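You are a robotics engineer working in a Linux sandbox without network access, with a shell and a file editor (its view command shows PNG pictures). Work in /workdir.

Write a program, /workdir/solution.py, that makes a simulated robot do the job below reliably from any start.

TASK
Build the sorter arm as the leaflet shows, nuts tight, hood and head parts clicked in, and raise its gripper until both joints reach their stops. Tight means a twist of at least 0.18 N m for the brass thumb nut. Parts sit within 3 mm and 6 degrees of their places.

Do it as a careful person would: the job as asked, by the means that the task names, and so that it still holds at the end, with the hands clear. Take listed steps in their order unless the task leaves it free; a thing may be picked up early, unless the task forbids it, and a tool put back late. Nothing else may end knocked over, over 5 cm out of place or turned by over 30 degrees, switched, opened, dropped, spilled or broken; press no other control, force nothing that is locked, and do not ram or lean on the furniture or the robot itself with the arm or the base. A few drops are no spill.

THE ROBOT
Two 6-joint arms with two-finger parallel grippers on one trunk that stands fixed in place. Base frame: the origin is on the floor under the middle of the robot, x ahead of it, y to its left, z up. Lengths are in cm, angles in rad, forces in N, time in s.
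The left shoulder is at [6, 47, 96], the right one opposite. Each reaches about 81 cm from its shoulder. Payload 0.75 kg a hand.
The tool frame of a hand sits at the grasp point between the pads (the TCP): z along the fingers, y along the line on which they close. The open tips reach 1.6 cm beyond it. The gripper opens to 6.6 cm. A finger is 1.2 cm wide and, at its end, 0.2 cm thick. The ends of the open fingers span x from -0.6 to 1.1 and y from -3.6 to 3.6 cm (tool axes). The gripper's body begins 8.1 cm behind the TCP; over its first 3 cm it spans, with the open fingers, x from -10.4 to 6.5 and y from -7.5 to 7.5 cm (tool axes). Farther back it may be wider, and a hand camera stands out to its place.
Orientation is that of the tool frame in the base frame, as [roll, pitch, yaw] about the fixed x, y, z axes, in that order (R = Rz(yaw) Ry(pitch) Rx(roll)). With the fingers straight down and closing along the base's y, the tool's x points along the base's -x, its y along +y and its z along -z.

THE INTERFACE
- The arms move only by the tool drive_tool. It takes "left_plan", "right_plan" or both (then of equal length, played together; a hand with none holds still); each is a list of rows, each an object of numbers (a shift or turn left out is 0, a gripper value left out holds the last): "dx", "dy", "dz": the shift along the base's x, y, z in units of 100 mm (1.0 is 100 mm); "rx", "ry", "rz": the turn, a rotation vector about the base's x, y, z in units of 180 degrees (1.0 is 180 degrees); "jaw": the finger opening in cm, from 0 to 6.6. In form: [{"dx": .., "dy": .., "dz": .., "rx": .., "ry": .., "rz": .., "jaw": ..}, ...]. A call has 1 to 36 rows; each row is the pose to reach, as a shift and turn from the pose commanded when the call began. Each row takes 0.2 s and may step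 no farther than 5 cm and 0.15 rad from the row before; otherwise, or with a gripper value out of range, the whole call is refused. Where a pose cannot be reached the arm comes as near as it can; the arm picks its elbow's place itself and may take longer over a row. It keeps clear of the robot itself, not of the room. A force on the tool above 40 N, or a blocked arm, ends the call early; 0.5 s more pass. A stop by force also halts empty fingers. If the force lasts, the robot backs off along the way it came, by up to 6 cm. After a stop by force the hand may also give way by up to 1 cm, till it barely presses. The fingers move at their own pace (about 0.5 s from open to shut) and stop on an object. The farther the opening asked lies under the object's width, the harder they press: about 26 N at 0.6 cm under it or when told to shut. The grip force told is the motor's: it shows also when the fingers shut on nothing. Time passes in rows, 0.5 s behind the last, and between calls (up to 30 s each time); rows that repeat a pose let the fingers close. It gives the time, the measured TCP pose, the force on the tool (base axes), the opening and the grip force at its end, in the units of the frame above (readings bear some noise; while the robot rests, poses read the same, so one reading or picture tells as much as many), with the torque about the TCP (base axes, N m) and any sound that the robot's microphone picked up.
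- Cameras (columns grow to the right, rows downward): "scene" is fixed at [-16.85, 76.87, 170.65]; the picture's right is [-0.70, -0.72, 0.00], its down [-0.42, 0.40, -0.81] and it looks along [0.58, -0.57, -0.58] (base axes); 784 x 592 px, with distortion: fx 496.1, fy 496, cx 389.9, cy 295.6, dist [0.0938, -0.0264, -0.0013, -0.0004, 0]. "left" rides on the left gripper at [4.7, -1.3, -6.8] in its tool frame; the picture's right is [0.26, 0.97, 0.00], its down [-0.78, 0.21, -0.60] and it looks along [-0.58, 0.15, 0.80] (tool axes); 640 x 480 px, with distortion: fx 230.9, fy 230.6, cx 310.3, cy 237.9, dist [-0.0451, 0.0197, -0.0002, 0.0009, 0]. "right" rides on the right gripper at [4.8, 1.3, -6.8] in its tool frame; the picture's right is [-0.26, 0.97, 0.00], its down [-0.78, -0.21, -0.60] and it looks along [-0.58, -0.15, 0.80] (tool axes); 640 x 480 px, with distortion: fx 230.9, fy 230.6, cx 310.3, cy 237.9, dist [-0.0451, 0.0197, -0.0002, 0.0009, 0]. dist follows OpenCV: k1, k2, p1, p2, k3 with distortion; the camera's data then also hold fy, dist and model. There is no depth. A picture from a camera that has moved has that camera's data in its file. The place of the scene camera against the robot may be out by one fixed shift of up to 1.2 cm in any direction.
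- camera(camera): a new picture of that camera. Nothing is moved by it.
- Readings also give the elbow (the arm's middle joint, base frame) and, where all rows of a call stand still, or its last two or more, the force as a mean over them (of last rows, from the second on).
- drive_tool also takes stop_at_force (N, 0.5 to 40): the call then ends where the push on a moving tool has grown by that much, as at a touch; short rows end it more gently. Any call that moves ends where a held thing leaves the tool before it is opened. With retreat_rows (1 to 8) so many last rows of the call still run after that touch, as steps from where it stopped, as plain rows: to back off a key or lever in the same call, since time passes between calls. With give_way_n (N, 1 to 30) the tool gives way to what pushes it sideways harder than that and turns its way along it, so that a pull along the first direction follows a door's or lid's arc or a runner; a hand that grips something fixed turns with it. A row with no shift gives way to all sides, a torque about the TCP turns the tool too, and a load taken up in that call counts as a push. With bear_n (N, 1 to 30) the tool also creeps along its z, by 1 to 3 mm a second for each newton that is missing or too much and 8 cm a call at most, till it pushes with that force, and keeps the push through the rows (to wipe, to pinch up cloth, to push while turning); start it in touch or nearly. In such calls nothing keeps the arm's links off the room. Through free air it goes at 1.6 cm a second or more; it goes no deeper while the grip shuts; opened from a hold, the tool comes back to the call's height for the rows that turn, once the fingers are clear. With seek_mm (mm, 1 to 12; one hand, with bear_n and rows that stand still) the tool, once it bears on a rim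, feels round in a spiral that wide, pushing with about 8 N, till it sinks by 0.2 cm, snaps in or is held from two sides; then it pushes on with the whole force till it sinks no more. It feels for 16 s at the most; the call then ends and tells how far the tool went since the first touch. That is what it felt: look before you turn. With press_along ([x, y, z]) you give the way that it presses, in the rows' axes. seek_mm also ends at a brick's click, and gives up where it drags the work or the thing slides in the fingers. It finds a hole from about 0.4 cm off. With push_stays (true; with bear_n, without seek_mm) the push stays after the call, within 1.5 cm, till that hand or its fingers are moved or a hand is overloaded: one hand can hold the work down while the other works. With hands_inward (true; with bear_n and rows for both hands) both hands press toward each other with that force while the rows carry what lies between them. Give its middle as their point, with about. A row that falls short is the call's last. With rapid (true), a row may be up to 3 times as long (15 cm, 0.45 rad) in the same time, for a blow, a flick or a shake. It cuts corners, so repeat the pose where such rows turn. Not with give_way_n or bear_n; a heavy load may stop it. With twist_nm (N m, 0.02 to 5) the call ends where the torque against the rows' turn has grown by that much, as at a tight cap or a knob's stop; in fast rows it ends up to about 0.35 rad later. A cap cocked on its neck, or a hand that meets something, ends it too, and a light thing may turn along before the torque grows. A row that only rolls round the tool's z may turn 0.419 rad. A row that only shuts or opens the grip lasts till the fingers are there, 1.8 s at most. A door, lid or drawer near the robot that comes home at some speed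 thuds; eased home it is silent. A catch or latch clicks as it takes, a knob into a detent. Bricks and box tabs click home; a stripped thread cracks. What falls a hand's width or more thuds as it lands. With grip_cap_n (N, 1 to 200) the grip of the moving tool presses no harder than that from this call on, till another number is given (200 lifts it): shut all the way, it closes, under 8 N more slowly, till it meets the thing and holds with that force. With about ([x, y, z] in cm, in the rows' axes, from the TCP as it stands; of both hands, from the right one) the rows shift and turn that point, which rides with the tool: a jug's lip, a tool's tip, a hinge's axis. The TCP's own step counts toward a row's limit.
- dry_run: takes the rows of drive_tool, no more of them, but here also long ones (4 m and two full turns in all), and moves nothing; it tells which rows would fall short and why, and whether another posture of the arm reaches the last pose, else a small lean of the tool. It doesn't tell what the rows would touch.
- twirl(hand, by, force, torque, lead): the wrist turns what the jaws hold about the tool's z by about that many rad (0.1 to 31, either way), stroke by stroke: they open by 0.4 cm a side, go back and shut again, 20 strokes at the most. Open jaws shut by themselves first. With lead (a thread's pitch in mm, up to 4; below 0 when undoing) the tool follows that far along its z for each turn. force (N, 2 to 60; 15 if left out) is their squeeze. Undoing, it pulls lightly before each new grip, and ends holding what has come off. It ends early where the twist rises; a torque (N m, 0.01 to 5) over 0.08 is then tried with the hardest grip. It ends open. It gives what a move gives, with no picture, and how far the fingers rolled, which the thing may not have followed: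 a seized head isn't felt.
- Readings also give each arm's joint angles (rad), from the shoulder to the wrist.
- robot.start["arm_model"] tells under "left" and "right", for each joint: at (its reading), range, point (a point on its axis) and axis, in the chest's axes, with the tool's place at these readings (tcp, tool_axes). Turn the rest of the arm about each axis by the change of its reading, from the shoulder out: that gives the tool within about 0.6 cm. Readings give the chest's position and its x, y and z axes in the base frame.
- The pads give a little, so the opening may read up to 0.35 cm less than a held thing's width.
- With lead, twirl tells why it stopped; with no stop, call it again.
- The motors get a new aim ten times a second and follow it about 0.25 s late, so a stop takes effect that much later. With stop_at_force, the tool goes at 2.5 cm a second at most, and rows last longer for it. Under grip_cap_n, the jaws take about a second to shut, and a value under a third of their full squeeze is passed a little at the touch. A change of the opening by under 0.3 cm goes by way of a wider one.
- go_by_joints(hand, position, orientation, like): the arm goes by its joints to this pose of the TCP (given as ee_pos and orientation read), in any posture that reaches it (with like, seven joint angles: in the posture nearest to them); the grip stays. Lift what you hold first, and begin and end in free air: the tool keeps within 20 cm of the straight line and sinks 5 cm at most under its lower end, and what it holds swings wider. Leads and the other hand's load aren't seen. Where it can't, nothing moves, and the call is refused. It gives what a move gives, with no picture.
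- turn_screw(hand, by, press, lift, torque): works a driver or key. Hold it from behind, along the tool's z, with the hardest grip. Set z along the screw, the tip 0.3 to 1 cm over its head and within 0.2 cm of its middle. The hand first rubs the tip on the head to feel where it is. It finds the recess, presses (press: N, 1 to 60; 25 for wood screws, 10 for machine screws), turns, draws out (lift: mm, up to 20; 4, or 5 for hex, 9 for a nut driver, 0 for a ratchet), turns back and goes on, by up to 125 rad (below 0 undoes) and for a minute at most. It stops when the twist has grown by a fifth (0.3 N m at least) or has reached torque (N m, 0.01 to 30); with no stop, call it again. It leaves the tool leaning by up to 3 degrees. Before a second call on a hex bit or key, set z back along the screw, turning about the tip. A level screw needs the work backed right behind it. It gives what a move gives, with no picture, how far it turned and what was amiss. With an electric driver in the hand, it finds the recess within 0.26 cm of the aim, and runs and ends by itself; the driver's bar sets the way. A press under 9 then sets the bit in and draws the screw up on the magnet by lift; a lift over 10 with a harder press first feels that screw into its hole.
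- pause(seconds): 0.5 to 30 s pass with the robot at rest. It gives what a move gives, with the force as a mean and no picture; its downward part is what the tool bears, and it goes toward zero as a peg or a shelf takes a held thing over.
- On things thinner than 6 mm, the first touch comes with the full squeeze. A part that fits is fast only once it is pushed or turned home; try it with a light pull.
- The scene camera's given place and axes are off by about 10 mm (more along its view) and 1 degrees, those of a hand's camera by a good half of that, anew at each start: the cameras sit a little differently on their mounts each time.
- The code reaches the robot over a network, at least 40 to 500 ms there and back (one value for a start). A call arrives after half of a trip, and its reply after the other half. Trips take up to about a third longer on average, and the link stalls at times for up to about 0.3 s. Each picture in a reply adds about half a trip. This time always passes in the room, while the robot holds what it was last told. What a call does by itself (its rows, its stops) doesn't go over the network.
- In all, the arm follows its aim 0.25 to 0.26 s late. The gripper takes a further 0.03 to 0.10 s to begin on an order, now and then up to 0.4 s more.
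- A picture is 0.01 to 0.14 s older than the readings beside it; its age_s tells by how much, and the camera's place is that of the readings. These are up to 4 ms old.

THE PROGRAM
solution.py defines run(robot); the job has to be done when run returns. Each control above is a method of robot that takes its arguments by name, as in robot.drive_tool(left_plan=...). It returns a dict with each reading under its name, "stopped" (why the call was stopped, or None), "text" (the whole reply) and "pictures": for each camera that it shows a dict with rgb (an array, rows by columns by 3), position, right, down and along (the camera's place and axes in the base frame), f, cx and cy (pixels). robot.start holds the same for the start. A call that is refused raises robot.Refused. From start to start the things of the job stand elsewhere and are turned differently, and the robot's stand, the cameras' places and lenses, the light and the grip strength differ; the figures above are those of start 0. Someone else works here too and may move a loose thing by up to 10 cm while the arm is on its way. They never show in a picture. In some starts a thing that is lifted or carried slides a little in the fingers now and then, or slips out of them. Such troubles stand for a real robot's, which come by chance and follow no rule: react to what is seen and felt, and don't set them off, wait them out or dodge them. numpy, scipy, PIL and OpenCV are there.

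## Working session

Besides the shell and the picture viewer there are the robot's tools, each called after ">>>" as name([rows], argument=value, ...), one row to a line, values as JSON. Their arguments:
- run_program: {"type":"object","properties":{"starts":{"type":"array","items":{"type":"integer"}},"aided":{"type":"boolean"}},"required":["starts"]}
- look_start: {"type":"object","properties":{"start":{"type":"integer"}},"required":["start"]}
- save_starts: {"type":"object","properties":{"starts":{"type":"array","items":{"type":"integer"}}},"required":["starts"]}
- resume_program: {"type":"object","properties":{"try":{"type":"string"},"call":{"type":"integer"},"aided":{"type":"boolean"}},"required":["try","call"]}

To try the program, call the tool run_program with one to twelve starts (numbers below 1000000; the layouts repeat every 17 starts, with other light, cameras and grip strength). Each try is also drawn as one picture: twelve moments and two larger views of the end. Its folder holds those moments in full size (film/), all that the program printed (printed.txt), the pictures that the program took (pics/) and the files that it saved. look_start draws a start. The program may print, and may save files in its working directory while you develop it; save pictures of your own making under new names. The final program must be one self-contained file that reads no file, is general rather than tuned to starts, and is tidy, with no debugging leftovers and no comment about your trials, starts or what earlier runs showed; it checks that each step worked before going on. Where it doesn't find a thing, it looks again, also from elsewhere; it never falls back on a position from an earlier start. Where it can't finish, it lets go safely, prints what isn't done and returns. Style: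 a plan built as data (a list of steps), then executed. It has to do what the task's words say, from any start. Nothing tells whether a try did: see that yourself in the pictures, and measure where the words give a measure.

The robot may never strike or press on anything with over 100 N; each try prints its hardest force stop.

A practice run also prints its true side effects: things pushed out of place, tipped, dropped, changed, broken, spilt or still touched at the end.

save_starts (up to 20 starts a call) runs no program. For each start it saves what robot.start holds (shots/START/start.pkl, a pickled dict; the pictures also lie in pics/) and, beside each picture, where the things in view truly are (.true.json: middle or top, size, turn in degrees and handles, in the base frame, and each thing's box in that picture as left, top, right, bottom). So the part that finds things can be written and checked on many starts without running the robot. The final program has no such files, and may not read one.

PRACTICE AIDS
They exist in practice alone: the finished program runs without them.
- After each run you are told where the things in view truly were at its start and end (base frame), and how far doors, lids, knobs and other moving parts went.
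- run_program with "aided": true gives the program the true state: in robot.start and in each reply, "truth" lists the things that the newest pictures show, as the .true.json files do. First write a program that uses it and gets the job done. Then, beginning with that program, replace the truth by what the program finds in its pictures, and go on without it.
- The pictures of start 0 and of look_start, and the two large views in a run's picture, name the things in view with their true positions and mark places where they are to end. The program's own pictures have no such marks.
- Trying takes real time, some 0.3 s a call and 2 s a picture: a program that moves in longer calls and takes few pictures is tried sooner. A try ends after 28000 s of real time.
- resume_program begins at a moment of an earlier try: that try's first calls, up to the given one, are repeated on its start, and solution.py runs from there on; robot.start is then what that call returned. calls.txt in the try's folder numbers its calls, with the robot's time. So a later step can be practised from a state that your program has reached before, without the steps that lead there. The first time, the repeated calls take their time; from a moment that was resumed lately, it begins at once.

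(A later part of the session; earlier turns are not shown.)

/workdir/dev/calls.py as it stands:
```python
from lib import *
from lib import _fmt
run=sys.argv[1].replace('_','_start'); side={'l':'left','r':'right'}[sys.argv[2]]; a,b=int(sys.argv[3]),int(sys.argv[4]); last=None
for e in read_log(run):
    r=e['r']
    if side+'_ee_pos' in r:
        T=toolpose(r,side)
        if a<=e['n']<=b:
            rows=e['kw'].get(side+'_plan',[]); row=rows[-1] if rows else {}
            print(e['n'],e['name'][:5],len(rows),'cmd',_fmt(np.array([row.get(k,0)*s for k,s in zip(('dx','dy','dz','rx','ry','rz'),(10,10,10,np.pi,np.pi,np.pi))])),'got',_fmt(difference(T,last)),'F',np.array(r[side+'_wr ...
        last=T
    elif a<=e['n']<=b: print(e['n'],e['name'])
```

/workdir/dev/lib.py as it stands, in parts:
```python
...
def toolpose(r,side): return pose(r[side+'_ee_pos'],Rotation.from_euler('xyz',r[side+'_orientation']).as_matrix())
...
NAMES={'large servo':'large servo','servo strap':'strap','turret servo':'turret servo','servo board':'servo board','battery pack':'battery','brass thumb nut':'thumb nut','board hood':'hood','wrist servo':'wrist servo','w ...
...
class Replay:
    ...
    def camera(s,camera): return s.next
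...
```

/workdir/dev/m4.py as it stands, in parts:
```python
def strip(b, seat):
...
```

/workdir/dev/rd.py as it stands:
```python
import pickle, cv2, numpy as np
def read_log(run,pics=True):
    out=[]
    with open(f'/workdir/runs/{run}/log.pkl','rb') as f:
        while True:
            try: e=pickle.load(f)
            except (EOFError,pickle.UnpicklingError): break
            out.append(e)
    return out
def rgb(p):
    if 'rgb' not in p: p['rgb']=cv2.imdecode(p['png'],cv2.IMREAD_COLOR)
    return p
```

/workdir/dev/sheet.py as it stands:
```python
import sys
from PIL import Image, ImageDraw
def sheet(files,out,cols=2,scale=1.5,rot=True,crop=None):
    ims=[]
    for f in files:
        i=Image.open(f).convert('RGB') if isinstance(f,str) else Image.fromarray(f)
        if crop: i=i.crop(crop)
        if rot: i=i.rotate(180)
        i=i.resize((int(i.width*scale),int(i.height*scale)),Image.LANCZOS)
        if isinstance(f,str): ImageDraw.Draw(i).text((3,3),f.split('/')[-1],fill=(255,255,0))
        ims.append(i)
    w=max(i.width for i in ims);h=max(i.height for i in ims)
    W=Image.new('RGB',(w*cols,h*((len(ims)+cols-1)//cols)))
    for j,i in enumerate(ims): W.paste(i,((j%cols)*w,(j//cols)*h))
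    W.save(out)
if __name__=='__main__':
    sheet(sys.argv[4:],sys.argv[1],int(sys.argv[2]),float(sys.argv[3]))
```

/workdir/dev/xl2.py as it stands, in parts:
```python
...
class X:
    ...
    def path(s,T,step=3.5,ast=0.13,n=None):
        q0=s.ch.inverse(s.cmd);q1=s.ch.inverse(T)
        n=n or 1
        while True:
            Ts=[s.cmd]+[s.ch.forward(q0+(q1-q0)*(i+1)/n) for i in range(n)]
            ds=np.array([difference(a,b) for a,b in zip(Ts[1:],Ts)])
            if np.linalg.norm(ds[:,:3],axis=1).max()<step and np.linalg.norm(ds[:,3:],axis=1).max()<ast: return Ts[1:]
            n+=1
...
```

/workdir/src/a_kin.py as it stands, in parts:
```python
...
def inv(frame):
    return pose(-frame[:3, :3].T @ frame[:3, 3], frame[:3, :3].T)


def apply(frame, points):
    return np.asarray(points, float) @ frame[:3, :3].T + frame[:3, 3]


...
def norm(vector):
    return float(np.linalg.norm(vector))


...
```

```bash
cd /workdir; grep "^[0-9]*  held" runs/02[234]*/notes.txt | python3 -c "
import sys,re
for l in sys.stdin:
    v=[float(x) for x in re.findall(r'-?\d+\.\d+',l.split('held')[1])]
    if max(map(abs,v[1:4]))>2.2 or max(map(abs,v[4:7]))>3 or v[0]<0.45: print(l.strip()[5:120])
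"; cd dev; cat > slide.py <<'E'
from lib import *
for run in sorted(glob.glob('/workdir/runs/'+sys.argv[1]+'*')):
    run=os.path.basename(run); last={}; picks=0; out=[]
    for e in read_log(run):
        r=e['r']
        if 'left_ee_pos' not in r or not r.get('truth'): continue
        for s in ('left','right'):
            T=toolpose(r,s); near=[t for t in r['truth'] if t['name'] in NAMES and norm(t['centre']-T[:3,3])<6]
            if r[s+'_gripper_force']>5 and r[s+'_finger_gap']>0.5 and near:
                if s in last: near=[t for t in near if t['name']==last[s][0]] or near
                t=min(near,key=lambda t:norm(t['centre']-apply(T,(0,0,1.5)))); p=apply(inv(T),t['centre'])
                if s in last and last[s][0]==t['name']:
                    age=last[s][3]+1
                    if norm(p-last[s][1])>0.3 and abs(r[s+'_wrist_force'][2])<4 and 'nut' not in t['name'] or age==1 and abs(t['tilt']-last[s][2])>3 and last[s][2]<3: out.append(f"{e['n']} {t['name']} age{age} {np.round(10*(p-last[s][1]))} tilt {last[s][2]}>{t['tilt']}")
                else: age=0; picks+=1
                last[s]=(t['name'],p,t['tilt'],age)
            else: last.pop(s,None)
    print(run,picks,'; '.join(out[:5]))
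E
python slide.py 02[24]
```

```text
022_start101/notes.txt:349  held 0.72 [-1.4 0.2 2.4|-0.4 0.9 -0.0] -0.06
022_start102/notes.txt:33  held 0.13 [1.8 0.2 2.5|-1.4 -6.3 0.2] 0.04
022_start102/notes.txt:68  held 0.70 [5.1 0.1 -1.0|-0.9 -5.7 0.7] 0.06
022_start102/notes.txt:623  held 0.92 [0.3 -0.0 0.5|-0.2 3.2 0.2] -0.10
022_start102/notes.txt:752  held 0.73 [-1.4 -0.3 2.4|-0.3 3.7 -0.8] -0.07
022_start104/notes.txt:335  held 0.71 [-3.2 0.2 2.5|-0.6 1.5 0.0] -0.05
022_start107/notes.txt:1343  held 0.82 [-0.8 -0.0 0.6|-0.8 -3.5 0.8] -0.10
023_start121/notes.txt:74  held 0.98 [0.7 0.0 8.6|0.2 -0.3 -0.5] -0.01
024_start108/notes.txt:335  held 0.80 [-6.3 0.2 1.7|-0.1 20.5 -0.2] -0.29
024_start113/notes.txt:603  held 0.60 [-1.1 0.1 2.3|0.3 7.9 0.0] -0.06
024_start115/notes.txt:446  held 0.81 [-0.4 0.0 -0.3|-0.9 -4.0 0.4] -0.07
024_start136/notes.txt:64  held 0.64 [2.5 -0.0 -2.0|-0.5 -0.8 2.1] 0.04
022_start100 1 
022_start101 38 35 turret servo age2 [ 5. -1. -0.] tilt 1>1; 57 turret servo age2 [5. 9. 0.] tilt 1>1; 121 large servo age2 [ 3. -2.  1.] tilt 0>1; 146 large servo age2 [ 0.  6. -0.] tilt 0>2; 168 servo strap age2 [6. 1. 0.] tilt 0>1
022_start102 38 34 turret servo age2 [-2. -6.  8.] tilt 2>1; 517 servo board age2 [ 3. -1.  8.] tilt 13>2; 561 board hood age2 [ 5. -0. -1.] tilt 0>8; 596 wrist servo age2 [6. 2. 0.] tilt 0>1; 624 wrist camera age2 [ 3. -3.  1.] tilt 0>6
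022_start103 23 35 turret servo age2 [-6. -5.  2.] tilt 0>1; 58 turret servo age2 [-0.  6.  2.] tilt 0>0; 101 battery pack age2 [ 7. -3.  2.] tilt 0>2; 159 large servo age2 [-2.  4. -1.] tilt 0>2; 193 servo strap age2 [ 5.  1. -0.] tilt 0>1
022_start104 34 34 turret servo age2 [  6. -11.  -8.] tilt 0>0; 60 turret servo age2 [ 5.  5. -0.] tilt 0>1; 71 turret servo age10 [-1.  2. -3.] tilt 1>8; 82 turret servo age18 [-1.  2. -2.] tilt 0>7; 114 turret servo age38 [-5.  2. -2.] tilt 1>2
022_start105 38 74 turret servo age2 [ 7.  9. -3.] tilt 1>41; 75 turret servo age3 [-1.  0. -3.] tilt 41>1; 133 large servo age2 [-1. -4. -0.] tilt 0>1; 178 large servo age2 [-1.  3. -0.] tilt 0>1; 203 servo strap age2 [-5.  2. -2.] tilt 0>1
022_start106 59 101 battery pack age2 [ 2. -2.  1.] tilt 0>0; 727 servo board age2 [-4. -5. -0.] tilt 3>1; 771 board hood age2 [-6. -1.  0.] tilt 0>7; 832 wrist camera age2 [3. 1. 1.] tilt 1>0
022_start107 54 33 turret servo age2 [ 5. 11. -0.] tilt 1>69; 34 turret servo age3 [  3. -10.  -3.] tilt 69>1; 62 turret servo age2 [ 4. -8. -1.] tilt 0>1; 145 turret servo age66 [-7. 10.  1.] tilt 1>1; 149 turret servo age69 [  7. -10.  -1.] tilt 1>6
024_start108 35 33 turret servo age2 [ 2.  2. -1.] tilt 1>1; 84 battery pack age2 [-4.  3. -1.] tilt 0>0; 463 servo board age1 [-5.  1. -0.] tilt 8>8; 465 servo board age2 [-5. -0. -3.] tilt 8>0; 489 board hood age2 [13. -1. -5.] tilt 0>7
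024_start109 62 56 turret servo age2 [-8.  6.  0.] tilt 0>22; 133 large servo age2 [-4.  3.  1.] tilt 0>1; 157 servo strap age2 [-2. -2.  1.] tilt 0>0; 182 servo strap age2 [-2. -4.  0.] tilt 0>0; 713 servo board age2 [ 1.  4. -7.] tilt 1>19
024_start110 36 34 turret servo age2 [ 4.  4. -3.] tilt 0>3; 61 turret servo age2 [3. 5. 1.] tilt 1>1; 138 large servo age2 [-1.  4. -1.] tilt 0>2; 164 servo strap age2 [ 2.  2. -2.] tilt 1>1; 502 servo board age2 [ 0. -5.  1.] tilt 0>47
024_start111 39 49 turret servo age2 [4. 6. 0.] tilt 0>1; 71 turret servo age2 [ 2. -4.  2.] tilt 0>1; 152 large servo age2 [-1.  4. -2.] tilt 0>2; 201 servo strap age2 [ 3.  1. -2.] tilt 0>1
024_start112 191 34 turret servo age2 [ 4.  1. -1.] tilt 0>1; 62 turret servo age2 [16.  8.  1.] tilt 1>28; 63 turret servo age3 [-3. -6. -3.] tilt 28>0; 115 large servo age2 [ 0. -3.  1.] tilt 0>1; 159 large servo age2 [ 9. -8. -1.] tilt 0>2
024_start113 29 55 turret servo age2 [2. 1. 2.] tilt 0>1; 602 brass thumb nut age1 [-0. -1.  2.] tilt 0>8
024_start114 1 
024_start115 39 33 turret servo age2 [2. 4. 1.] tilt 0>0; 57 turret servo age2 [-4. -1.  0.] tilt 0>1; 85 battery pack age2 [-2.  0.  2.] tilt 0>1; 181 servo strap age2 [-3.  0. -1.] tilt 0>0; 493 board hood age2 [6. 3. 1.] tilt 0>1
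024_start116 2 
024_start136 44 35 turret servo age2 [-3. -7.  8.] tilt 0>1; 65 turret servo age2 [-3. -1.  1.] tilt 1>22; 563 servo board age2 [-5.  2.  3.] tilt 13>1; 618 board hood age2 [ 5.  1. -0.] tilt 0>8; 666 wrist servo age2 [ 5.  2. -0.] tilt 0>1
024_start141 43 34 turret servo age2 [ 4. 10.  0.] tilt 0>69; 35 turret servo age3 [  4. -11.  -3.] tilt 69>1; 66 turret servo age2 [ 4. -8. -0.] tilt 1>1; 94 battery pack age2 [-3. -1.  2.] tilt 0>0; 118 large servo age2 [-1. -3.  4.] tilt 0>10
024_start151 8 33 turret servo age2 [-10.  10.  -1.] tilt 1>0
```

```bash
cd /workdir; cat > dev/x1.py <<'E'


def run(robot):
    side = max(('left', 'right'), key=lambda s: robot.start[s + '_gripper_force'])
    for k in range(22):
        r = robot.drive_tool(**{side + '_plan': [{'dz': 0.03}]})
        c = robot.camera(camera=side)
        t = [(t['centre'], t['yaw'], t['tilt']) for t in c['truth'] if t['name'] == 'turret servo']
        print(k, r['t'], r[side + '_ee_pos'][2], r[side + '_finger_gap'], r[side + '_gripper_force'], t, r['stopped'])
        if r[side + '_finger_gap'] < 0.3:
            break
E
cp dev/x1.py solution.py
```

```text
(no output)
```

>>> resume_program(try="024_start116", call=56, aided=true)

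```text
start 116: the program ran to its end; ended at 146 s after 16 calls; force stops 0; side effects: none; picture: runs/025_start116/film.png
truly, at the start (base frame, cm): sorter arm base middle [41.5, 11.1, 81.4], turned -90.0 degrees; large servo middle [39.0, 47.9, 76.6], turned 91.0 degrees; servo strap middle [44.2, 50.4, 76.5], turned -90.0 degrees; large servo middle [37.3, 37.2, 76.6], turned -89.0 degrees; servo strap middle [49.2, 50.4, 76.5], turned -90.0 degrees; turret servo middle [45.2, -34.4, 78.4], turned -177.0 degrees; servo board middle [34.4, -13.5, 76.5], turned 1.0 degrees; battery pack middle [44.4, -43.7, 76.0], turned 172.0 degrees; brass thumb nut middle [43.3, 35.2, 76.1], turned 127.0 degrees; brass thumb nut middle [33.6, 46.4, 76.1], turned 6.0 degrees; board hood middle [47.3, -25.5, 76.9], turned -90.0 degrees; wrist servo middle [28.9, -20.4, 76.6], turned 103.0 degrees; wrist camera middle [29.8, -32.3, 77.2], turned 3.0 degrees; claw gripper middle [31.8, -26.5, 76.5], turned 166.0 degrees; forearm middle [42.5, 3.2, 87.8], turned to -0.0 degrees (shut 0.0, open 25.0); upper arm middle [42.5, 15.2, 89.7], turned to -0.0 degrees (shut 0.0, open 30.0)
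truly, at the end (base frame, cm): sorter arm base middle [41.5, 11.1, 81.4], turned -90.0 degrees; large servo middle [39.0, 47.9, 76.6], turned 91.0 degrees; servo strap middle [44.2, 50.4, 76.5], turned -90.0 degrees; large servo middle [37.3, 37.2, 76.6], turned -89.0 degrees; servo strap middle [49.2, 50.4, 76.5], turned -90.0 degrees; turret servo middle [35.4, -1.3, 80.1], turned -158.0 degrees; servo board middle [34.4, -13.5, 76.5], turned 1.0 degrees; battery pack middle [44.4, -43.7, 76.0], turned 172.0 degrees; board hood middle [47.3, -25.5, 76.9], turned -90.0 degrees; wrist servo middle [28.9, -20.4, 76.6], turned 103.0 degrees; wrist camera middle [29.8, -32.3, 77.2], turned 3.0 degrees; claw gripper middle [31.8, -26.5, 76.5], turned 166.0 degrees; forearm middle [42.5, 3.2, 87.8], turned to -0.0 degrees (shut 0.0, open 25.0); upper arm middle [42.5, 15.2, 89.7], turned to -0.0 degrees (shut 0.0, open 30.0); cross screwdriver middle [56.5, -10.0, 76.5], turned -82.0 degrees; cream head tray middle [41.5, -24.5, 75.6], turned -90.0 degrees
truly, parts that move: forearm turns from 0 (shut) to 25 (open) degrees: -0 at the start, -0 to -0 on the way, -0 at the end; upper arm turns from 0 (shut) to 30 (open) degrees: -0 at the start, -0 to -0 on the way, -0 at the end
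0 139.3 83.71 1.47 33.8 [([35.5, -0.6, 80.1], 180.0, 0)] None
1 140.1 83.73 1.47 33.3 [([35.4, -0.5, 80.1], 180.0, 0)] None
2 141.0 83.85 1.47 32.9 [([35.3, -0.4, 80.3], 180.0, 1)] None
3 141.8 83.97 1.47 33.3 [([35.3, -0.3, 80.4], 180.0, 1)] None
4 142.7 84.03 1.47 33.1 [([35.2, -0.2, 80.4], 180.0, 1)] None
5 143.5 84.13 1.47 32.4 [([35.2, -0.2, 80.5], 180.0, 2)] None
6 144.3 84.23 1.61 0.3 [([35.7, -0.9, 80.2], -157.0, 4)] None
7 145.5 84.59 0.0 26.0 [([35.4, -1.3, 80.1], -158.0, 0)] stopped in row 1 (left hand): the held thing left the tool; the commanded pose is now the measured one
```

```bash
cd /workdir/dev; python - <<'E'
from lib import *
import glob
fs=sorted(glob.glob('/workdir/runs/025_start116/pics/*left.png')); print([os.path.basename(f) for f in fs])
ims=[cv2.resize(cv2.imread(f)[...,::-1][::-1,::-1][130:370,210:450],None,fx=1.6,fy=1.6,interpolation=cv2.INTER_CUBIC) for f in fs[-8:]]
sheet(ims,'/workdir/v/a.png',4,1,False)
E
```

```text
['073_left.png', '075_left.png', '077_left.png', '079_left.png', '081_left.png', '084_left.png', '086_left.png', '088_left.png']
```

View /workdir/v/a.png

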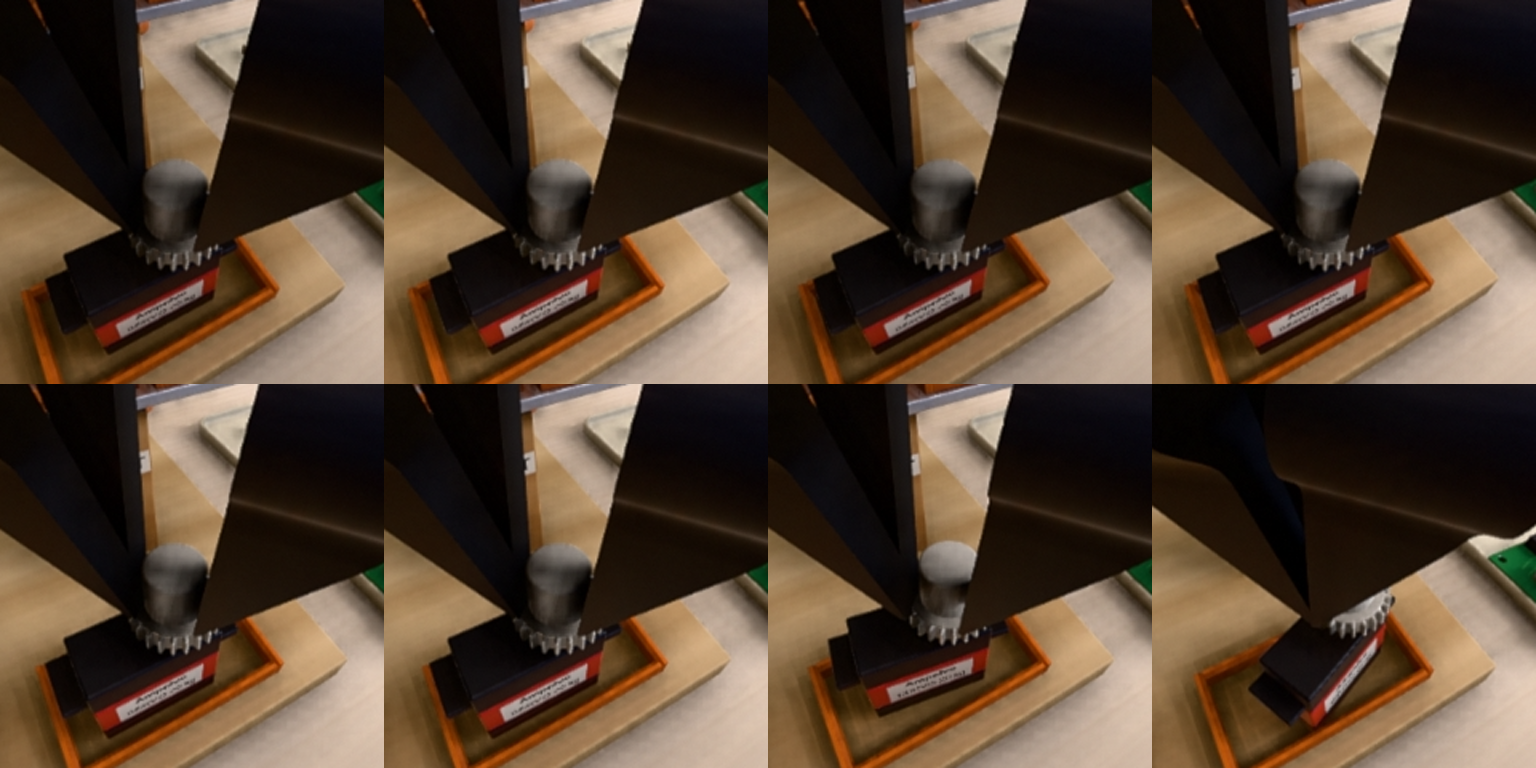

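```bash
cd /workdir; echo == 151; grep -v "head pan" runs/024_start151/notes.txt | sed -n '/battery [lr]/,$p' | cut -c1-150 | head -36; echo == 108; grep -B14 -A12 "nut slipped" runs/024_start108/notes.txt | cut -c1-150;  grep -B6 -A10 "did not close" runs/024_start108/notes.txt | cut -c1-190
```

```text
== 151
49 battery right 180/30 7.87 relay
55  at 0.94 [-0.2 -0.2 -0.3|-0.1 -0.3 0.1]
58  held 1.00 [0.1 -0.0 -0.0|-0.0 0.1 -0.1] -0.04
58 TROUBLE battery in its bay no free way for the right arm
58 MARK 3 trouble
65 battery right -0/30 7.88 relay
71  at 0.93 [1.0 -0.5 1.5|0.1 0.2 -0.0]
74  held 1.00 [-0.4 -0.0 -0.1|-0.1 0.0 -0.0] -0.04
74 TROUBLE battery in its bay no free way for the right arm
74 MARK 3 trouble
81 battery right 180/30 8.57 relay
88  at 0.95 [-2.1 0.6 -0.2|-0.2 -0.5 -0.3]
91  at 0.94 [0.3 0.6 -0.5|0.1 0.1 -0.2]
94  held 1.00 [-0.1 -0.1 -0.1|-0.1 0.1 0.2] -0.03
94 TROUBLE battery in its bay no free way for the right arm
94 MARK 3 trouble
101 battery right -0/30 8.57 relay
108  at 0.93 [0.3 0.2 -0.6|0.2 0.1 -0.3]
110    ! stopped in row 6 (right hand): the held thing left the tool; the commanded pose is now the measured one
111 TROUBLE battery in its bay the battery slipped out of the fingers
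111 MARK 3 trouble
120 stock 13
120 battery right 180/30 9.28 relay
122 TROUBLE battery in its bay the battery is not where it was
122 MARK 3 trouble
131 stock 13
131 battery right -0/30 9.27 relay
137  at 0.98 [-0.3 -0.3 0.3|0.1 -0.0 0.0]
140  held 1.00 [0.0 -0.0 -0.1|-0.1 0.0 -0.0] -0.02
140 TROUBLE battery in its bay no free way for the right arm
140 MARK 3 trouble
147 battery right 180/30 9.96 relay
153  at 0.97 [1.3 0.7 1.1|0.3 0.1 0.1]
156  held 1.00 [-0.1 -0.1 -0.1|-0.1 0.0 0.1] -0.01
156 TROUBLE battery in its bay no free way for the right arm
156 MARK 3 trouble
== 108
316   tight 1.756 lag 0.034 tw 0.303 2.44 [-1.50 0.00 1.30]
319 MARK 10 step
319 thumb nut left -0/0 0.20 
326  at 0.46 [-2.6 0.3 -4.8|-0.0 -0.1 0.2]
329  at 0.42 [1.0 0.3 -5.1|-0.2 0.1 -0.3]
332  at 0.39 [2.0 0.4 -5.9|-0.3 0.2 0.2]
335  held 0.80 [-6.3 0.2 1.7|-0.1 20.5 -0.2] -0.29
335 MARK 10 held
337   see 0.79 0.90 [-0.1 -1.1 15.2|-0.0 -0.1 0.2] T[3.0 -1.8 17.0|t3 -2.0] F2
340   see 0.74 0.89 [0.3 -0.6 6.8|0.0 -0.3 -0.0] T[3.0 -0.8 8.0|t3 -2.0] F1
342   touch 0.72 0.78 [-0.4 -0.5 0.2|-0.3 0.5 -0.1] T[1.0 -0.8 0.0|t0 3.0] F9
342   on q6 2.45 tw 0.003 gap 2.16 [-3.50 0.00 8.80] [7.66 -0.43 16.72]
343    ! stopped in row 4 (left hand): the held thing left the tool; the commanded pose is now the measured one
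344   first q6 1.91 tw -0.035 gap 0.00 [0.70 -0.40 -0.50] [15.22 -3.74 13.95]
344 TROUBLE thumb nut 2 on its stud the thumb nut slipped out of the fingers
344 MARK 10 trouble
347  in seat? 0.73 [-0.4 -0.1 4.8|0.2 0.0 -0.8] T[1.0 -0.8 5.5|t0 2.0]
347 MARK 11 step
347 spin left 0.00
349  done 0.83 [-0.1 -0.6 5.5|0.1 0.0 -0.9] T[1.0 -0.8 5.5|t0 2.0]
353   shut q6 2.21 tw 0.071 gap 2.53 [-1.40 0.60 -0.20] [-0.84 -0.61 13.79]
354   roll q6 0.01 tw 0.033 gap 2.53 [-0.30 1.30 0.20] [0.89 0.31 13.57]
355   roll q6 -2.19 tw 0.050 gap 2.53 [0.70 -0.90 -0.30] [0.33 -1.55 13.68]
358  done 0.78 [-0.2 -0.5 4.8|0.0 -0.0 -0.9] T[1.0 -0.8 5.5|t0 1.0]
359   shut q6 2.20 tw 0.033 gap 2.52 [-0.30 0.20 -0.20] [-0.77 -0.58 14.03]
360   roll q6 0.01 tw 0.059 gap 2.52 [-1.60 1.70 0.00] [1.00 0.36 13.72]
361   roll q6 -2.19 tw 0.042 gap 2.52 [-0.30 1.50 -0.60] [0.62 -1.80 13.73]
438    !  // right hand out of reach, approached as far as the arm can: row 1 (row 1: the arm would meet the robot's body; short by 0.7 cm and 0.0 rad)
440  at 0.86 [9.8 2.0 -12.1|0.3 0.6 0.3]
442    !  // right hand out of reach, approached as far as the arm can: row 1 (row 1: the arm would meet the robot's body; short by 0.7 cm and 0.0 rad)
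444  at 0.89 [8.6 2.7 -13.3|-0.8 0.3 0.2]
444  turn 0.89 0.68 78.20 41.97
445  gap -1.80
446 TROUBLE servo board on its pins the fingers did not close on the servo board
446 MARK 12 trouble
447 servo board right 90/35 3.04 
450    !  // right hand out of reach, approached as far as the arm can: row 2 (row 2: the arm would meet the robot's body; short by 0.7 cm and 0.0 rad)
452  turn 0.86 0.70 66.47 42.28
453    !  // right hand out of reach, approached as far as the arm can: row 1 (row 1: the arm would meet the robot's body; short by 0.4 cm and 0.0 rad)
454 TROUBLE servo board on its pins the right arm fell short
454 MARK 12 trouble
455 servo board right -90/-30 3.27 
459  turn 0.74 0.52 81.96 28.41
461  at 0.71 [-0.6 0.3 1.4|1.3 0.4 -3.3]
```

```bash
cd /workdir; echo == 110; sed -n '/hood [lr]/,$p' runs/024_start110/notes.txt | cut -c1-150 | head -120
```

```text
== 110
522 hood right 180/30 4.68 
530  at 1.00 [-0.1 -0.5 1.1|0.3 -0.2 0.2]
533  held 0.99 [-0.1 0.1 0.3|-0.3 0.1 -0.0] -0.05
533 MARK 13 held
535   see 0.71 0.76 [0.5 1.3 37.7|-0.3 -0.5 -0.1] T[0.1 2.0 38.0|t0 0.0] F0
537   see 0.76 0.78 [-0.4 -0.8 30.1|-0.2 0.2 -0.3] T[0.1 -1.0 31.0|t0 0.0] F0
545   touch 0.83 0.81 [-1.8 -1.3 4.7|0.0 0.1 0.3] T[-0.9 -1.0 4.0|t1 1.0] F6
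550   see 0.77 0.76 [1.5 -0.3 32.7|0.2 0.1 0.3] T[1.1 0.0 33.0|t1 1.0] F1
556   touch 0.86 0.81 [-2.1 -1.2 8.9|-0.4 -0.0 0.1] T[-0.9 -1.0 8.0|t0 0.0] F6
561   see 0.77 0.73 [0.2 2.3 32.0|0.0 0.1 -0.3] T[0.1 2.0 32.0|t0 0.0] F1
567   touch 0.85 0.82 [-0.8 -1.4 8.7|-0.5 -0.3 0.1] T[0.1 -1.0 8.0|t0 1.0] F6
572   see 0.80 0.77 [-0.3 -1.2 30.3|-0.1 -0.2 0.2] T[0.1 -1.4 31.0|t0 1.0] F1
579   touch 0.84 0.85 [-4.0 -2.0 6.8|-0.5 0.2 0.3] T[-2.9 -2.0 6.0|t0 1.0] F5
584   see 0.77 0.79 [-1.4 0.7 29.9|0.0 0.1 0.4] T[-1.9 0.6 30.0|t0 1.0] F1
590   touch 0.84 0.82 [-2.9 -1.3 7.0|0.1 -0.7 0.1] T[-2.9 -1.0 8.0|t0 1.0] F5
593   see 0.76 0.79 [0.2 0.5 32.1|0.2 0.2 0.1] T[0.1 0.6 33.0|t1 1.0] F1
599   touch 0.81 0.83 [-1.8 -0.7 8.7|-0.2 -0.1 -0.2] T[-0.9 -1.0 8.0|t0 0.0] F5
604   see 0.78 0.76 [1.2 0.2 29.0|-0.2 -0.3 -0.0] T[1.7 0.6 30.0|t0 1.0] F1
611   touch 0.85 0.83 [-2.8 -1.8 5.9|-0.5 -0.1 0.2] T[-1.9 -2.0 5.0|t0 1.0] F6
612 TROUBLE hood in its place the hood does not go into its place
612 MARK 13 trouble
614 MARK 13 held
616   see 0.75 0.72 [0.8 0.4 40.7|-0.2 0.0 0.1] T[1.1 1.0 41.0|t0 1.0] F0
620   see 0.76 0.78 [-0.3 0.4 30.2|0.1 0.0 0.2] T[0.1 0.0 31.0|t1 1.0] F1
627   touch 0.85 0.83 [-2.4 -1.7 5.4|-0.3 0.1 0.2] T[-0.9 -2.0 5.0|t0 1.0] F7
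632   see 0.78 0.78 [-0.2 0.0 30.8|0.0 0.1 0.2] T[0.1 0.0 31.0|t0 1.0] F1
638   touch 0.85 0.82 [-1.8 -1.5 8.8|-0.4 -0.1 0.2] T[-0.9 -1.0 8.0|t0 1.0] F5
642   see 0.76 0.79 [-0.1 -0.4 29.1|0.1 -0.2 -0.0] T[0.1 0.0 30.0|t1 1.0] F1
650   touch 0.84 0.79 [-1.7 -0.9 4.4|0.1 0.2 -0.0] T[-0.9 -1.0 4.0|t1 0.0] F7
653   see 0.76 0.78 [-0.7 -0.1 30.2|0.0 0.1 0.1] T[-0.3 0.0 31.0|t0 1.0] F1
661   touch 0.84 0.82 [-2.4 -1.5 5.3|-0.4 -0.0 0.0] T[-1.9 -1.0 5.0|t0 0.0] F9
664   see 0.74 0.79 [-0.1 -0.6 30.1|-0.1 -0.1 0.0] T[-0.3 -1.0 31.0|t0 1.0] F0
672   touch 0.86 0.82 [-1.8 -1.1 5.0|-0.3 0.4 -0.2] T[-0.9 -1.0 5.0|t0 0.0] F8
675   see 0.76 0.81 [0.0 -0.7 31.0|0.1 0.1 0.2] T[-0.3 -1.0 32.0|t0 1.0] F1
681   touch 0.87 0.83 [-1.6 -1.4 8.7|-0.5 -0.2 0.0] T[-0.9 -1.0 8.0|t0 1.0] F5
686   see 0.75 0.80 [0.6 0.2 33.1|0.1 0.0 0.1] T[0.7 0.0 34.0|t1 1.0] F1
692   touch 0.83 0.82 [-1.9 -1.2 9.1|-0.3 0.2 0.1] T[-0.9 -1.0 9.0|t0 1.0] F5
693 TROUBLE hood in its place the hood does not go into its place
693 MARK 13 trouble
702 hood right -0/-30 4.73 
708  at 0.98 [-0.3 0.9 -0.8|0.1 0.4 -0.3]
711  held 0.83 [-0.1 -0.1 0.4|0.1 -0.2 0.6] -0.08
711 MARK 13 held
713   see 0.70 0.70 [1.4 -0.7 39.6|-0.1 0.2 0.5] T[1.1 -1.0 39.3|t4 1.0] F1
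717   see 0.73 0.69 [-0.7 -1.4 31.1|0.4 -0.5 0.2] T[-0.9 -1.0 30.3|t4 1.0] F2
724   touch 0.72 0.66 [-1.1 3.2 6.3|0.6 0.4 -0.8] T[-0.9 3.0 6.3|t4 -0.0] F9
729   see 0.78 0.69 [-0.5 -0.3 31.8|0.0 0.2 0.2] T[-0.9 0.0 31.3|t4 1.0] F1
737   touch 0.74 0.47 [-1.1 0.8 0.3|0.5 0.3 -0.5] T[-0.9 0.0 0.3|t4 -0.0] F8
741  done 0.70 [0.2 -0.3 2.1|0.1 -0.2 -0.9] T[-1.0 -0.4 2.0|t0 -1.0]
741 MARK 14 step
741 press hood left 19.93
748    !  heard=snap
748   push 0.40 [-2.40 2.80 9.60] [2.3 -0.2 1.4|-0.1 -0.5 -0.2]
749 MARK 15 step
749 wrist servo right 180/25 1.88 
754  turn 0.95 0.61 49.63 18.52
758  at 0.97 [0.8 1.4 -0.1|-0.2 0.5 -0.4]
758  turn 0.97 0.64 60.56 23.69
761  held 0.99 [-0.2 -0.1 0.3|0.0 -0.1 0.4] -0.12
761 MARK 15 held
763   see 0.80 0.92 [2.6 1.8 22.8|0.3 0.1 0.1] T[2.2 0.1 23.0|t0 0.0] F0
765   see 0.73 0.88 [-0.3 -0.3 13.3|-0.2 0.3 -0.2] T[-0.8 -1.8 13.0|t1 -1.0] F1
768   touch 0.74 0.76 [-0.7 0.7 1.3|-0.3 -0.3 -0.3] T[-0.8 -0.8 1.0|t1 0.0] F4
769   push 0.40 [-2.00 -3.30 11.00] [0.7 0.3 0.2|0.1 0.3 -0.2]
770   push 0.80 [-2.20 -4.60 13.10] [0.7 0.4 0.0|0.3 0.2 -0.2]
771   push 1.20 [-4.60 -6.60 14.50] [1.0 1.0 -0.9|0.5 0.1 -0.2]
772   push 1.60 [-7.40 -9.40 13.70] [1.1 1.0 -1.0|0.5 -0.0 -0.2]
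773   push 2.00 [-4.20 -6.40 14.90] [1.0 2.7 -3.8|1.0 -0.3 -0.2]
774   push 2.40 [-4.70 -7.40 18.40] [0.9 3.8 -6.5|1.4 -0.5 0.0]
775   push 2.80 [-7.40 -9.90 18.80] [1.0 3.8 -6.7|1.6 -0.5 0.0]
776   push 3.20 [-8.10 -9.40 21.20] [1.0 3.9 -6.8|1.7 -0.6 -0.0]
780  done 0.84 [-0.3 -0.2 1.1|-0.1 0.1 -0.8] T[-0.8 -0.8 1.0|t0 0.0]
780 MARK 16 step
780 press wrist servo right 20.05
784   push 0.40 [-4.40 -4.80 13.40] [-0.0 0.7 3.9|0.2 -0.3 -0.0]
785   push 0.80 [-4.80 -5.90 15.40] [0.0 0.7 3.9|0.5 -0.6 -0.1]
786   push 1.20 [-8.20 -9.70 18.20] [0.2 0.7 3.8|0.5 -0.6 -0.1]
787   push 1.60 [-10.20 -11.00 20.20] [0.3 0.6 3.7|0.8 -0.9 -0.2]
788   push 2.00 [-12.50 -13.40 25.80] [0.4 0.6 3.6|0.9 -1.0 -0.1]
789   push 2.40 [-15.10 -16.60 29.10] [0.6 0.7 3.5|1.0 -1.2 -0.1]
790 press hood left 19.92
795   push 0.40 [-4.50 4.30 10.80] [-0.1 0.6 2.2|0.0 -0.1 -0.2]
796   push 0.80 [-6.60 6.90 16.80] [0.7 -0.2 1.6|-0.0 -0.4 -0.2]
797   push 1.20 [-7.60 8.40 20.20] [1.9 -1.4 1.8|-0.4 -0.8 -0.3]
798   push 1.60 [-8.20 9.40 23.80] [2.8 -2.8 1.7|-0.7 -1.1 -0.3]
799   push 2.00 [-10.60 12.10 27.80] [3.6 -3.1 1.7|-1.0 -1.4 -0.1]
800   push 2.40 [-11.10 11.90 31.90] [4.5 -4.7 1.7|-1.3 -1.7 -0.2]
801 TROUBLE wrist servo clicked in the wrist servo does not click in
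801 MARK 16 trouble
802 press wrist servo right 20.18
809   push 0.40 [-4.70 -4.80 14.00] [1.2 -0.1 4.0|0.4 -0.3 0.2]
810   push 0.80 [-7.30 -8.40 16.60] [1.4 -0.1 3.8|0.4 -0.4 0.1]
811   push 1.20 [-8.90 -9.30 18.50] [1.3 -0.3 3.8|0.7 -0.7 0.1]
812   push 1.60 [-11.20 -13.60 21.10] [1.5 -0.2 3.7|0.8 -0.7 0.1]
813   push 2.00 [-11.50 -13.10 24.70] [1.6 -0.2 3.7|1.0 -1.0 -0.0]
814   push 2.40 [-15.70 -17.10 29.00] [1.7 -0.1 3.6|1.1 -1.0 -0.0]
815 press hood left 19.94
820   push 0.40 [-1.80 2.80 11.10] [1.4 -1.4 1.9|0.0 -0.4 0.1]
821   push 0.80 [-5.80 6.20 16.30] [1.5 -1.5 1.8|0.1 -0.6 -0.0]
822   push 1.20 [-5.60 7.60 21.20] [2.8 -2.5 1.7|-0.4 -1.0 -0.1]
823   push 1.60 [-6.90 8.40 24.80] [3.8 -3.6 1.5|-0.7 -1.2 0.0]
824   push 2.00 [-9.00 10.60 28.20] [4.7 -4.8 1.5|-0.9 -1.6 -0.1]
825 TROUBLE wrist servo clicked in the wrist servo does not click in
825 MARK 16 trouble
826 press wrist servo right 20.14
831   push 0.40 [-5.50 -6.80 14.50] [0.3 0.3 4.5|0.2 -0.4 0.1]
832   push 0.80 [-6.10 -6.70 16.00] [0.3 0.3 4.5|0.4 -0.6 0.0]
833   push 1.20 [-9.40 -10.10 19.00] [0.6 0.3 4.4|0.6 -0.7 0.0]
834   push 1.60 [-11.40 -13.50 23.00] [0.7 0.3 4.3|0.7 -0.8 -0.0]
835   push 2.00 [-14.80 -16.90 27.80] [0.9 0.4 4.2|0.8 -0.9 -0.0]
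836   push 2.40 [-16.20 -19.00 30.70] [0.9 0.2 4.1|1.1 -1.2 -0.0]
837 press hood left 19.93
844   push 0.40 [-5.90 8.50 12.50] [-0.2 1.8 1.9|0.3 -0.1 -0.1]
845   push 0.80 [-7.60 8.40 16.30] [0.3 1.4 1.8|0.3 -0.3 -0.0]
846   push 1.20 [-8.00 9.40 21.10] [0.5 1.0 1.7|0.2 -0.5 -0.0]
847   push 1.60 [-9.60 9.90 22.40] [1.7 0.0 1.8|0.0 -0.8 -0.2]
848   push 2.00 [-12.60 12.90 28.10] [2.1 -0.4 1.7|-0.1 -0.9 -0.1]
849 TROUBLE wrist servo clicked in the wrist servo does not click in
849 MARK 16 trouble
850 press wrist servo right 20.03
```

```bash
cd /workdir/dev; python - <<'E'
from lib import *
for run in sorted(glob.glob('/workdir/runs/02[234]*')):
    run=os.path.basename(run)
    print(run,[(e['n'],e['name'][:3],e['r']['heard']) for e in read_log(run) if e['r'].get('heard')])
for e in read_log('024_start110'):
    if e['n'] in (767,768): print(e['r']['text'][-600:], list(e['r']))
last=None
for e in read_log('024_start110'):
    t=[ (t['centre'],t['yaw'],t['tilt']) for t in e['r'].get('truth',[]) if t['name']=='wrist servo']
    if t and t!=last and e['n']>763: print(e['n'],t); last=t
E
python calls.py 024_110 r 764 780; python show.py 400 024_110:768:w 024_110:780:w 024_110:768:rw 024_110:780:rw
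```

```text
022_start100 []
022_start101 [(530, 'dri', 'snap'), (548, 'dri', 'snap'), (573, 'dri', 'snap'), (595, 'dri', 'snap')]
022_start102 [(583, 'dri', 'snap'), (606, 'dri', 'snap'), (759, 'dri', 'snap'), (792, 'dri', 'snap'), (825, 'dri', 'pop, pop'), (838, 'dri', 'snap'), (868, 'dri', 'pop'), (875, 'dri', 'snap'), (880, 'dri', 'snap')]
022_start103 []
022_start104 [(618, 'dri', 'snap'), (640, 'dri', 'snap'), (668, 'dri', 'snap'), (697, 'dri', 'snap')]
022_start105 []
022_start106 [(795, 'dri', 'snap'), (815, 'dri', 'snap'), (840, 'dri', 'snap'), (865, 'dri', 'snap')]
022_start107 [(1331, 'dri', 'snap'), (1363, 'dri', 'snap')]
023_start119 [(46, 'dri', 'snap'), (195, 'dri', 'snap'), (224, 'dri', 'snap')]
023_start121 [(37, 'dri', 'snap'), (58, 'dri', 'snap'), (84, 'dri', 'snap')]
023_start124 [(43, 'dri', 'snap'), (72, 'dri', 'snap'), (107, 'dri', 'snap')]
023_start125 [(44, 'dri', 'snap'), (79, 'dri', 'snap'), (155, 'dri', 'snap')]
023_start134 [(62, 'dri', 'snap'), (113, 'dri', 'snap'), (158, 'dri', 'snap')]
023_start135 [(39, 'dri', 'snap'), (59, 'dri', 'snap'), (85, 'dri', 'snap')]
024_start108 [(509, 'dri', 'snap'), (534, 'dri', 'snap'), (561, 'dri', 'snap'), (597, 'dri', 'snap')]
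024_start109 [(757, 'dri', 'snap'), (778, 'dri', 'snap'), (800, 'dri', 'snap'), (835, 'dri', 'snap')]
024_start110 [(748, 'dri', 'snap')]
024_start111 [(609, 'dri', 'snap'), (628, 'dri', 'snap'), (648, 'dri', 'snap'), (671, 'dri', 'snap')]
024_start112 [(2463, 'dri', 'snap'), (2490, 'dri', 'snap'), (2519, 'dri', 'snap'), (2543, 'dri', 'snap')]
024_start113 []
024_start114 []
024_start115 [(669, 'dri', 'snap'), (692, 'dri', 'snap'), (716, 'dri', 'snap'), (738, 'dri', 'snap')]
024_start116 [(59, 'dri', 'thud, thud, thud')]
024_start136 [(652, 'dri', 'snap'), (671, 'dri', 'snap'), (696, 'dri', 'snap'), (719, 'dri', 'snap')]
024_start141 [(619, 'dri', 'snap'), (640, 'dri', 'snap'), (667, 'dri', 'snap'), (697, 'dri', 'snap')]
024_start151 []
per_force: 18.8
left_joint angles: [0.349, -0.499, 0.0, 2.051, -0.016, 1.602, 0.346]
left_elbow: [-2.76, 50.18, 125.02]
right_ee_pos: [47.38, 0.75, 87.69]
right_orientation: [3.098, -0.435, 1.613]
right_wrist_force: [-0.7, -1.8, 4.3]
right_torque: [-0.13, 0.07, 0.05]
right_finger_gap: 3.48
right_gripper_force: 27.4
right_joint angles: [0.766, 0.888, 0.0, 0.833, 0.326, 1.11, 2.203]
right_elbow: [25.71, -28.26, 110.09]
right joints allow a turn about the tool's z of: [0.873, -5.236]
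chest position: [-0.02, -0.01, 96.0]
chest axes: [[1.0, 0.0, 0.0001], [0.0, 1.0, 0.0001], [-0.0001, -0.0001, 1.0]] ['stopped', 'text', 't', 'left_ee_pos', 'left_orientation', 'left_wrist_force', 'left_torque', 'left_finger_gap', 'left_gripper_force', 'left_joint angles', 'left_elbow', 'right_ee_pos', 'right_orientation', 'right_wrist_force', 'right_torque', 'right_finger_gap', 'right_gripper_force', 'right_joint angles', 'right_elbow', "right joints allow a turn about the tool's z of", 'chest position', 'chest axes', 'truth']
taken ['stopped', 'text', 'taken', 'truth', 'pictures']
764 [([47.4, 0.6, 87.7], -90.0, 1)]
766 [([47.5, 0.6, 86.8], -89.0, 1)]
767 [([47.5, 0.7, 86.5], -89.0, 1)]
768 [([47.5, 0.6, 86.5], -89.0, 1)]
769 [([47.5, 0.6, 86.4], -90.0, 1)]
772 [([47.5, 0.6, 86.4], -89.0, 1)]
773 [([47.5, 0.6, 86.4], -90.0, 1)]
774 [([47.5, 0.6, 86.4], -90.0, 0)]
777 [([47.5, 0.6, 86.4], -89.0, 0)]
778 [([47.5, 0.6, 86.5], -89.0, 0)]
784 [([47.5, 0.6, 86.4], -90.0, 0)]
786 [([47.5, 0.6, 86.4], -89.0, 0)]
764 drive 4 cmd [-1.4 1.7 -9.6|0.0 0.4 -0.2] got [-2.2 2.1 -10.3|0.0 0.6 -0.2] F [ 0.1 -0.9  0.7] g 3.48  
765 camera
766 drive 3 cmd [-0.1 -0.5 -10.7|-0.2 -0.1 0.2] got [0.3 0.4 -8.9|-0.3 -0.0 0.2] F [ 0.1 -0.5  1.8] g 3.48  
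767 drive 2 cmd [-0.0 -0.0 -4.1|-0.0 0.0 0.0] got [0.6 0.2 -3.0|-0.1 -0.1 -0.0] F [-0.7 -1.8  4.3] g 3.48  
768 camera
769 drive 2 cmd [0.0 -0.0 -2.8|-0.0 -0.0 0.1] got [-0.1 -0.6 -1.2|0.3 0.1 0.0] F [-2.  -3.3 11. ] g 3.48  
770 drive 2 cmd [-0.0 -0.0 -4.0|-0.0 0.0 0.0] got [0.0 0.1 -0.1|0.2 -0.1 -0.0] F [-2.2 -4.6 13.1] g 3.48  
771 drive 2 cmd [-0.0 -0.0 -4.0|-0.0 0.0 0.0] got [0.3 0.6 -0.9|0.2 -0.1 0.0] F [-4.6 -6.6 14.5] g 3.48  
772 drive 2 cmd [-0.0 -0.0 -4.0|-0.0 0.0 0.0] got [0.0 0.0 -0.1|0.0 -0.1 0.1] F [-7.4 -9.4 13.7] g 3.48  
773 drive 2 cmd [-0.0 -0.0 -4.0|-0.0 0.0 0.0] got [-0.1 1.7 -2.8|0.4 -0.3 0.0] F [-4.2 -6.4 14.9] g 3.5  
774 drive 2 cmd [-0.0 -0.0 -4.0|-0.0 0.0 0.0] got [-0.2 1.0 -2.7|0.4 -0.2 0.2] F [-4.7 -7.4 18.4] g 3.34  
775 drive 2 cmd [-0.0 -0.0 -4.0|-0.0 0.0 0.0] got [0.1 0.0 -0.2|0.2 0.0 -0.0] F [-7.4 -9.9 18.8] g 3.34  
776 drive 2 cmd [-0.0 -0.0 -4.0|-0.0 0.0 0.0] got [0.0 0.1 -0.1|0.1 -0.2 -0.1] F [-8.1 -9.4 21.2] g 3.34  
777 go_by 0 cmd [0.0 0.0 0.0|0.0 0.0 0.0] got [-1.0 -0.3 0.8|-0.4 -0.1 0.0] F [-3.6 -1.9 -4.1] g 3.31 {'hand': 'right', 'position': [47.58466352198608, 1.422918649279157, 88.77703838720443], 'like': [0.764, 0.88, 0.0, 0.887, 0.356, 1.04, 2.166], 'orientation': [3.05658323372061, -0.48678649158127607, 1.6376640214776959]} 
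778 drive 3 cmd [0.0 0.0 0.0|0.0 0.0 0.0] got [0.1 1.6 2.7|0.5 0.1 0.1] F [1.9 0.6 1.4] g 4.22 {'grip_cap_n': 200} 
779 drive 5 cmd [-0.2 1.6 46.5|0.9 -0.8 -0.0] got [1.2 0.9 29.0|-0.4 0.2 0.2] F [ 0.8  1.9 -0.6] g 4.22  
780 camera
```

View /workdir/v/a.png

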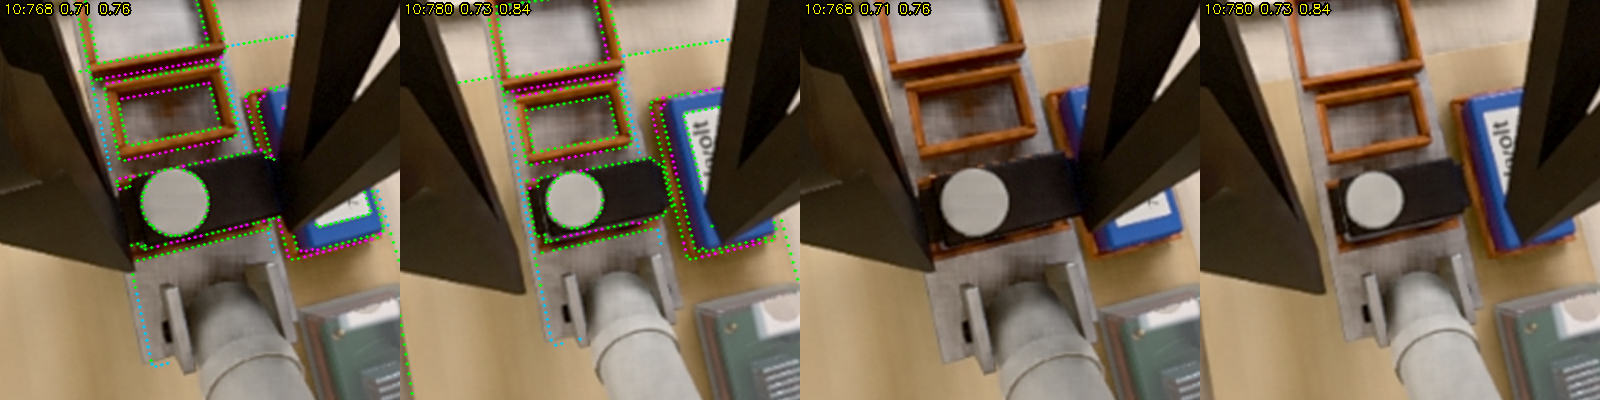

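```bash
cd /workdir; cat > dev/x1.py <<'E'


def run(robot):
    side = 'right'
    for k in range(9):
        r = robot.drive_tool(**{side + '_plan': [{'dz': 0.04}] * 2})
        c = robot.camera(camera=side)
        t = [(t['centre'], t.get('now')) for t in c['truth'] if t['name'] in ('wrist servo', 'forearm', 'upper arm')]
        print(k, r[side + '_ee_pos'][2], r[side + '_wrist_force'], t, r.get('heard'))
E
cp dev/x1.py solution.py
```

```text
(no output)
```

>>> resume_program(try="024_start110", call=770, aided=true)

```text
start 110: the program ran to its end; ended at 1655 s after 18 calls; force stops 0; side effects: arm wrist is still touched; picture: runs/026_start110/film.png
truly, at the start (base frame, cm): sorter arm base middle [46.5, 11.1, 81.4], turned -90.0 degrees; large servo middle [43.4, 49.4, 76.6], turned -100.0 degrees; servo strap middle [49.1, 49.5, 76.5], turned -90.0 degrees; large servo middle [40.9, 40.5, 76.6], turned 90.0 degrees; servo strap middle [54.1, 49.5, 76.5], turned -90.0 degrees; turret servo middle [48.0, -15.8, 78.4], turned -105.0 degrees; servo board middle [52.2, -33.3, 76.2], turned -22.0 degrees; battery pack middle [39.1, -21.2, 76.4], turned -104.0 degrees; brass thumb nut middle [34.7, 42.0, 75.7], turned 123.0 degrees; brass thumb nut middle [47.5, 40.4, 76.1], turned 12.0 degrees; board hood middle [52.3, -25.5, 76.9], turned -90.0 degrees; wrist servo middle [41.3, -42.4, 76.6], turned 27.0 degrees; wrist camera middle [46.0, -41.9, 77.2], turned -40.0 degrees; claw gripper middle [40.4, -35.5, 76.5], turned -177.0 degrees; upper arm middle [47.5, 15.2, 89.7], turned to -0.0 degrees (shut 0.0, open 30.0); forearm middle [47.5, 3.2, 87.8], turned to -0.0 degrees (shut 0.0, open 25.0)
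truly, at the end (base frame, cm): sorter arm base middle [46.4, 11.1, 81.4], turned -90.0 degrees; large servo middle [52.1, 20.0, 83.5], turned 91.0 degrees; servo strap middle [53.1, 20.0, 85.1], turned -90.0 degrees; large servo middle [42.6, 19.9, 83.5], turned -90.0 degrees; servo strap middle [41.6, 19.8, 85.1], turned -90.0 degrees; turret servo middle [46.3, 26.5, 80.1], turned -90.0 degrees; servo board middle [40.5, 8.9, 78.8], turned -90.0 degrees; battery pack middle [40.5, -0.6, 78.1], turned -90.0 degrees; brass thumb nut middle [41.5, 25.0, 86.1], turned -156.0 degrees; brass thumb nut middle [53.1, 25.1, 86.1], turned 89.0 degrees; board hood middle [40.4, 8.8, 78.6], turned -90.0 degrees; wrist servo middle [47.2, 0.4, 87.8], turned -89.0 degrees; claw gripper middle [40.4, -35.5, 76.5], turned -177.0 degrees; forearm middle [47.5, 3.1, 88.0], turned to 2.1 degrees (shut 0.0, open 25.0); upper arm middle [47.4, 15.3, 89.7], turned to -0.0 degrees (shut 0.0, open 30.0); cross screwdriver middle [61.5, -10.0, 76.5], turned -82.0 degrees
truly, parts that move: upper arm turns from 0 (shut) to 30 (open) degrees: -0 at the start, -0 to -0 on the way, -0 at the end; forearm turns from 0 (shut) to 25 (open) degrees: -0 at the start, -0 to 2.1 on the way, 2.1 at the end
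0 87.52 [-2.0, -1.2, 2.6] [([47.4, 0.8, 86.5], None), ([47.5, 3.3, 87.8], -0.0), ([47.4, 15.3, 89.7], -0.0)] None
1 87.55 [-0.1, -1.3, 1.0] [([47.4, 0.8, 86.5], None), ([47.5, 3.3, 87.8], 0.0), ([47.4, 15.3, 89.7], -0.0)] None
2 87.57 [0.4, 1.5, -1.6] [([47.4, 0.8, 86.5], None), ([47.5, 3.3, 87.8], 0.1), ([47.4, 15.3, 89.7], -0.0)] None
3 87.65 [1.4, 1.8, -1.8] [([47.4, 0.7, 86.6], None), ([47.5, 3.3, 87.8], 0.2), ([47.4, 15.3, 89.7], -0.0)] None
4 87.83 [1.0, 0.6, -3.0] [([47.4, 0.6, 86.8], None), ([47.5, 3.2, 87.9], 1.2), ([47.4, 15.3, 89.7], 0.0)] None
5 88.05 [-1.1, -0.3, -2.4] [([47.4, 0.4, 87.0], None), ([47.5, 3.1, 88.0], 2.0), ([47.4, 15.3, 89.7], 0.0)] None
6 88.39 [-0.3, -1.4, -1.0] [([47.4, 0.3, 87.3], None), ([47.5, 3.1, 88.0], 2.1), ([47.4, 15.3, 89.7], 0.0)] None
7 88.44 [-0.2, -0.3, -1.1] [([47.4, 0.3, 87.4], None), ([47.5, 3.1, 88.0], 2.1), ([47.4, 15.3, 89.7], -0.0)] None
8 88.82 [-1.2, -2.0, -0.9] [([47.2, 0.4, 87.8], None), ([47.5, 3.1, 88.0], 2.1), ([47.4, 15.3, 89.7], -0.0)] None
```

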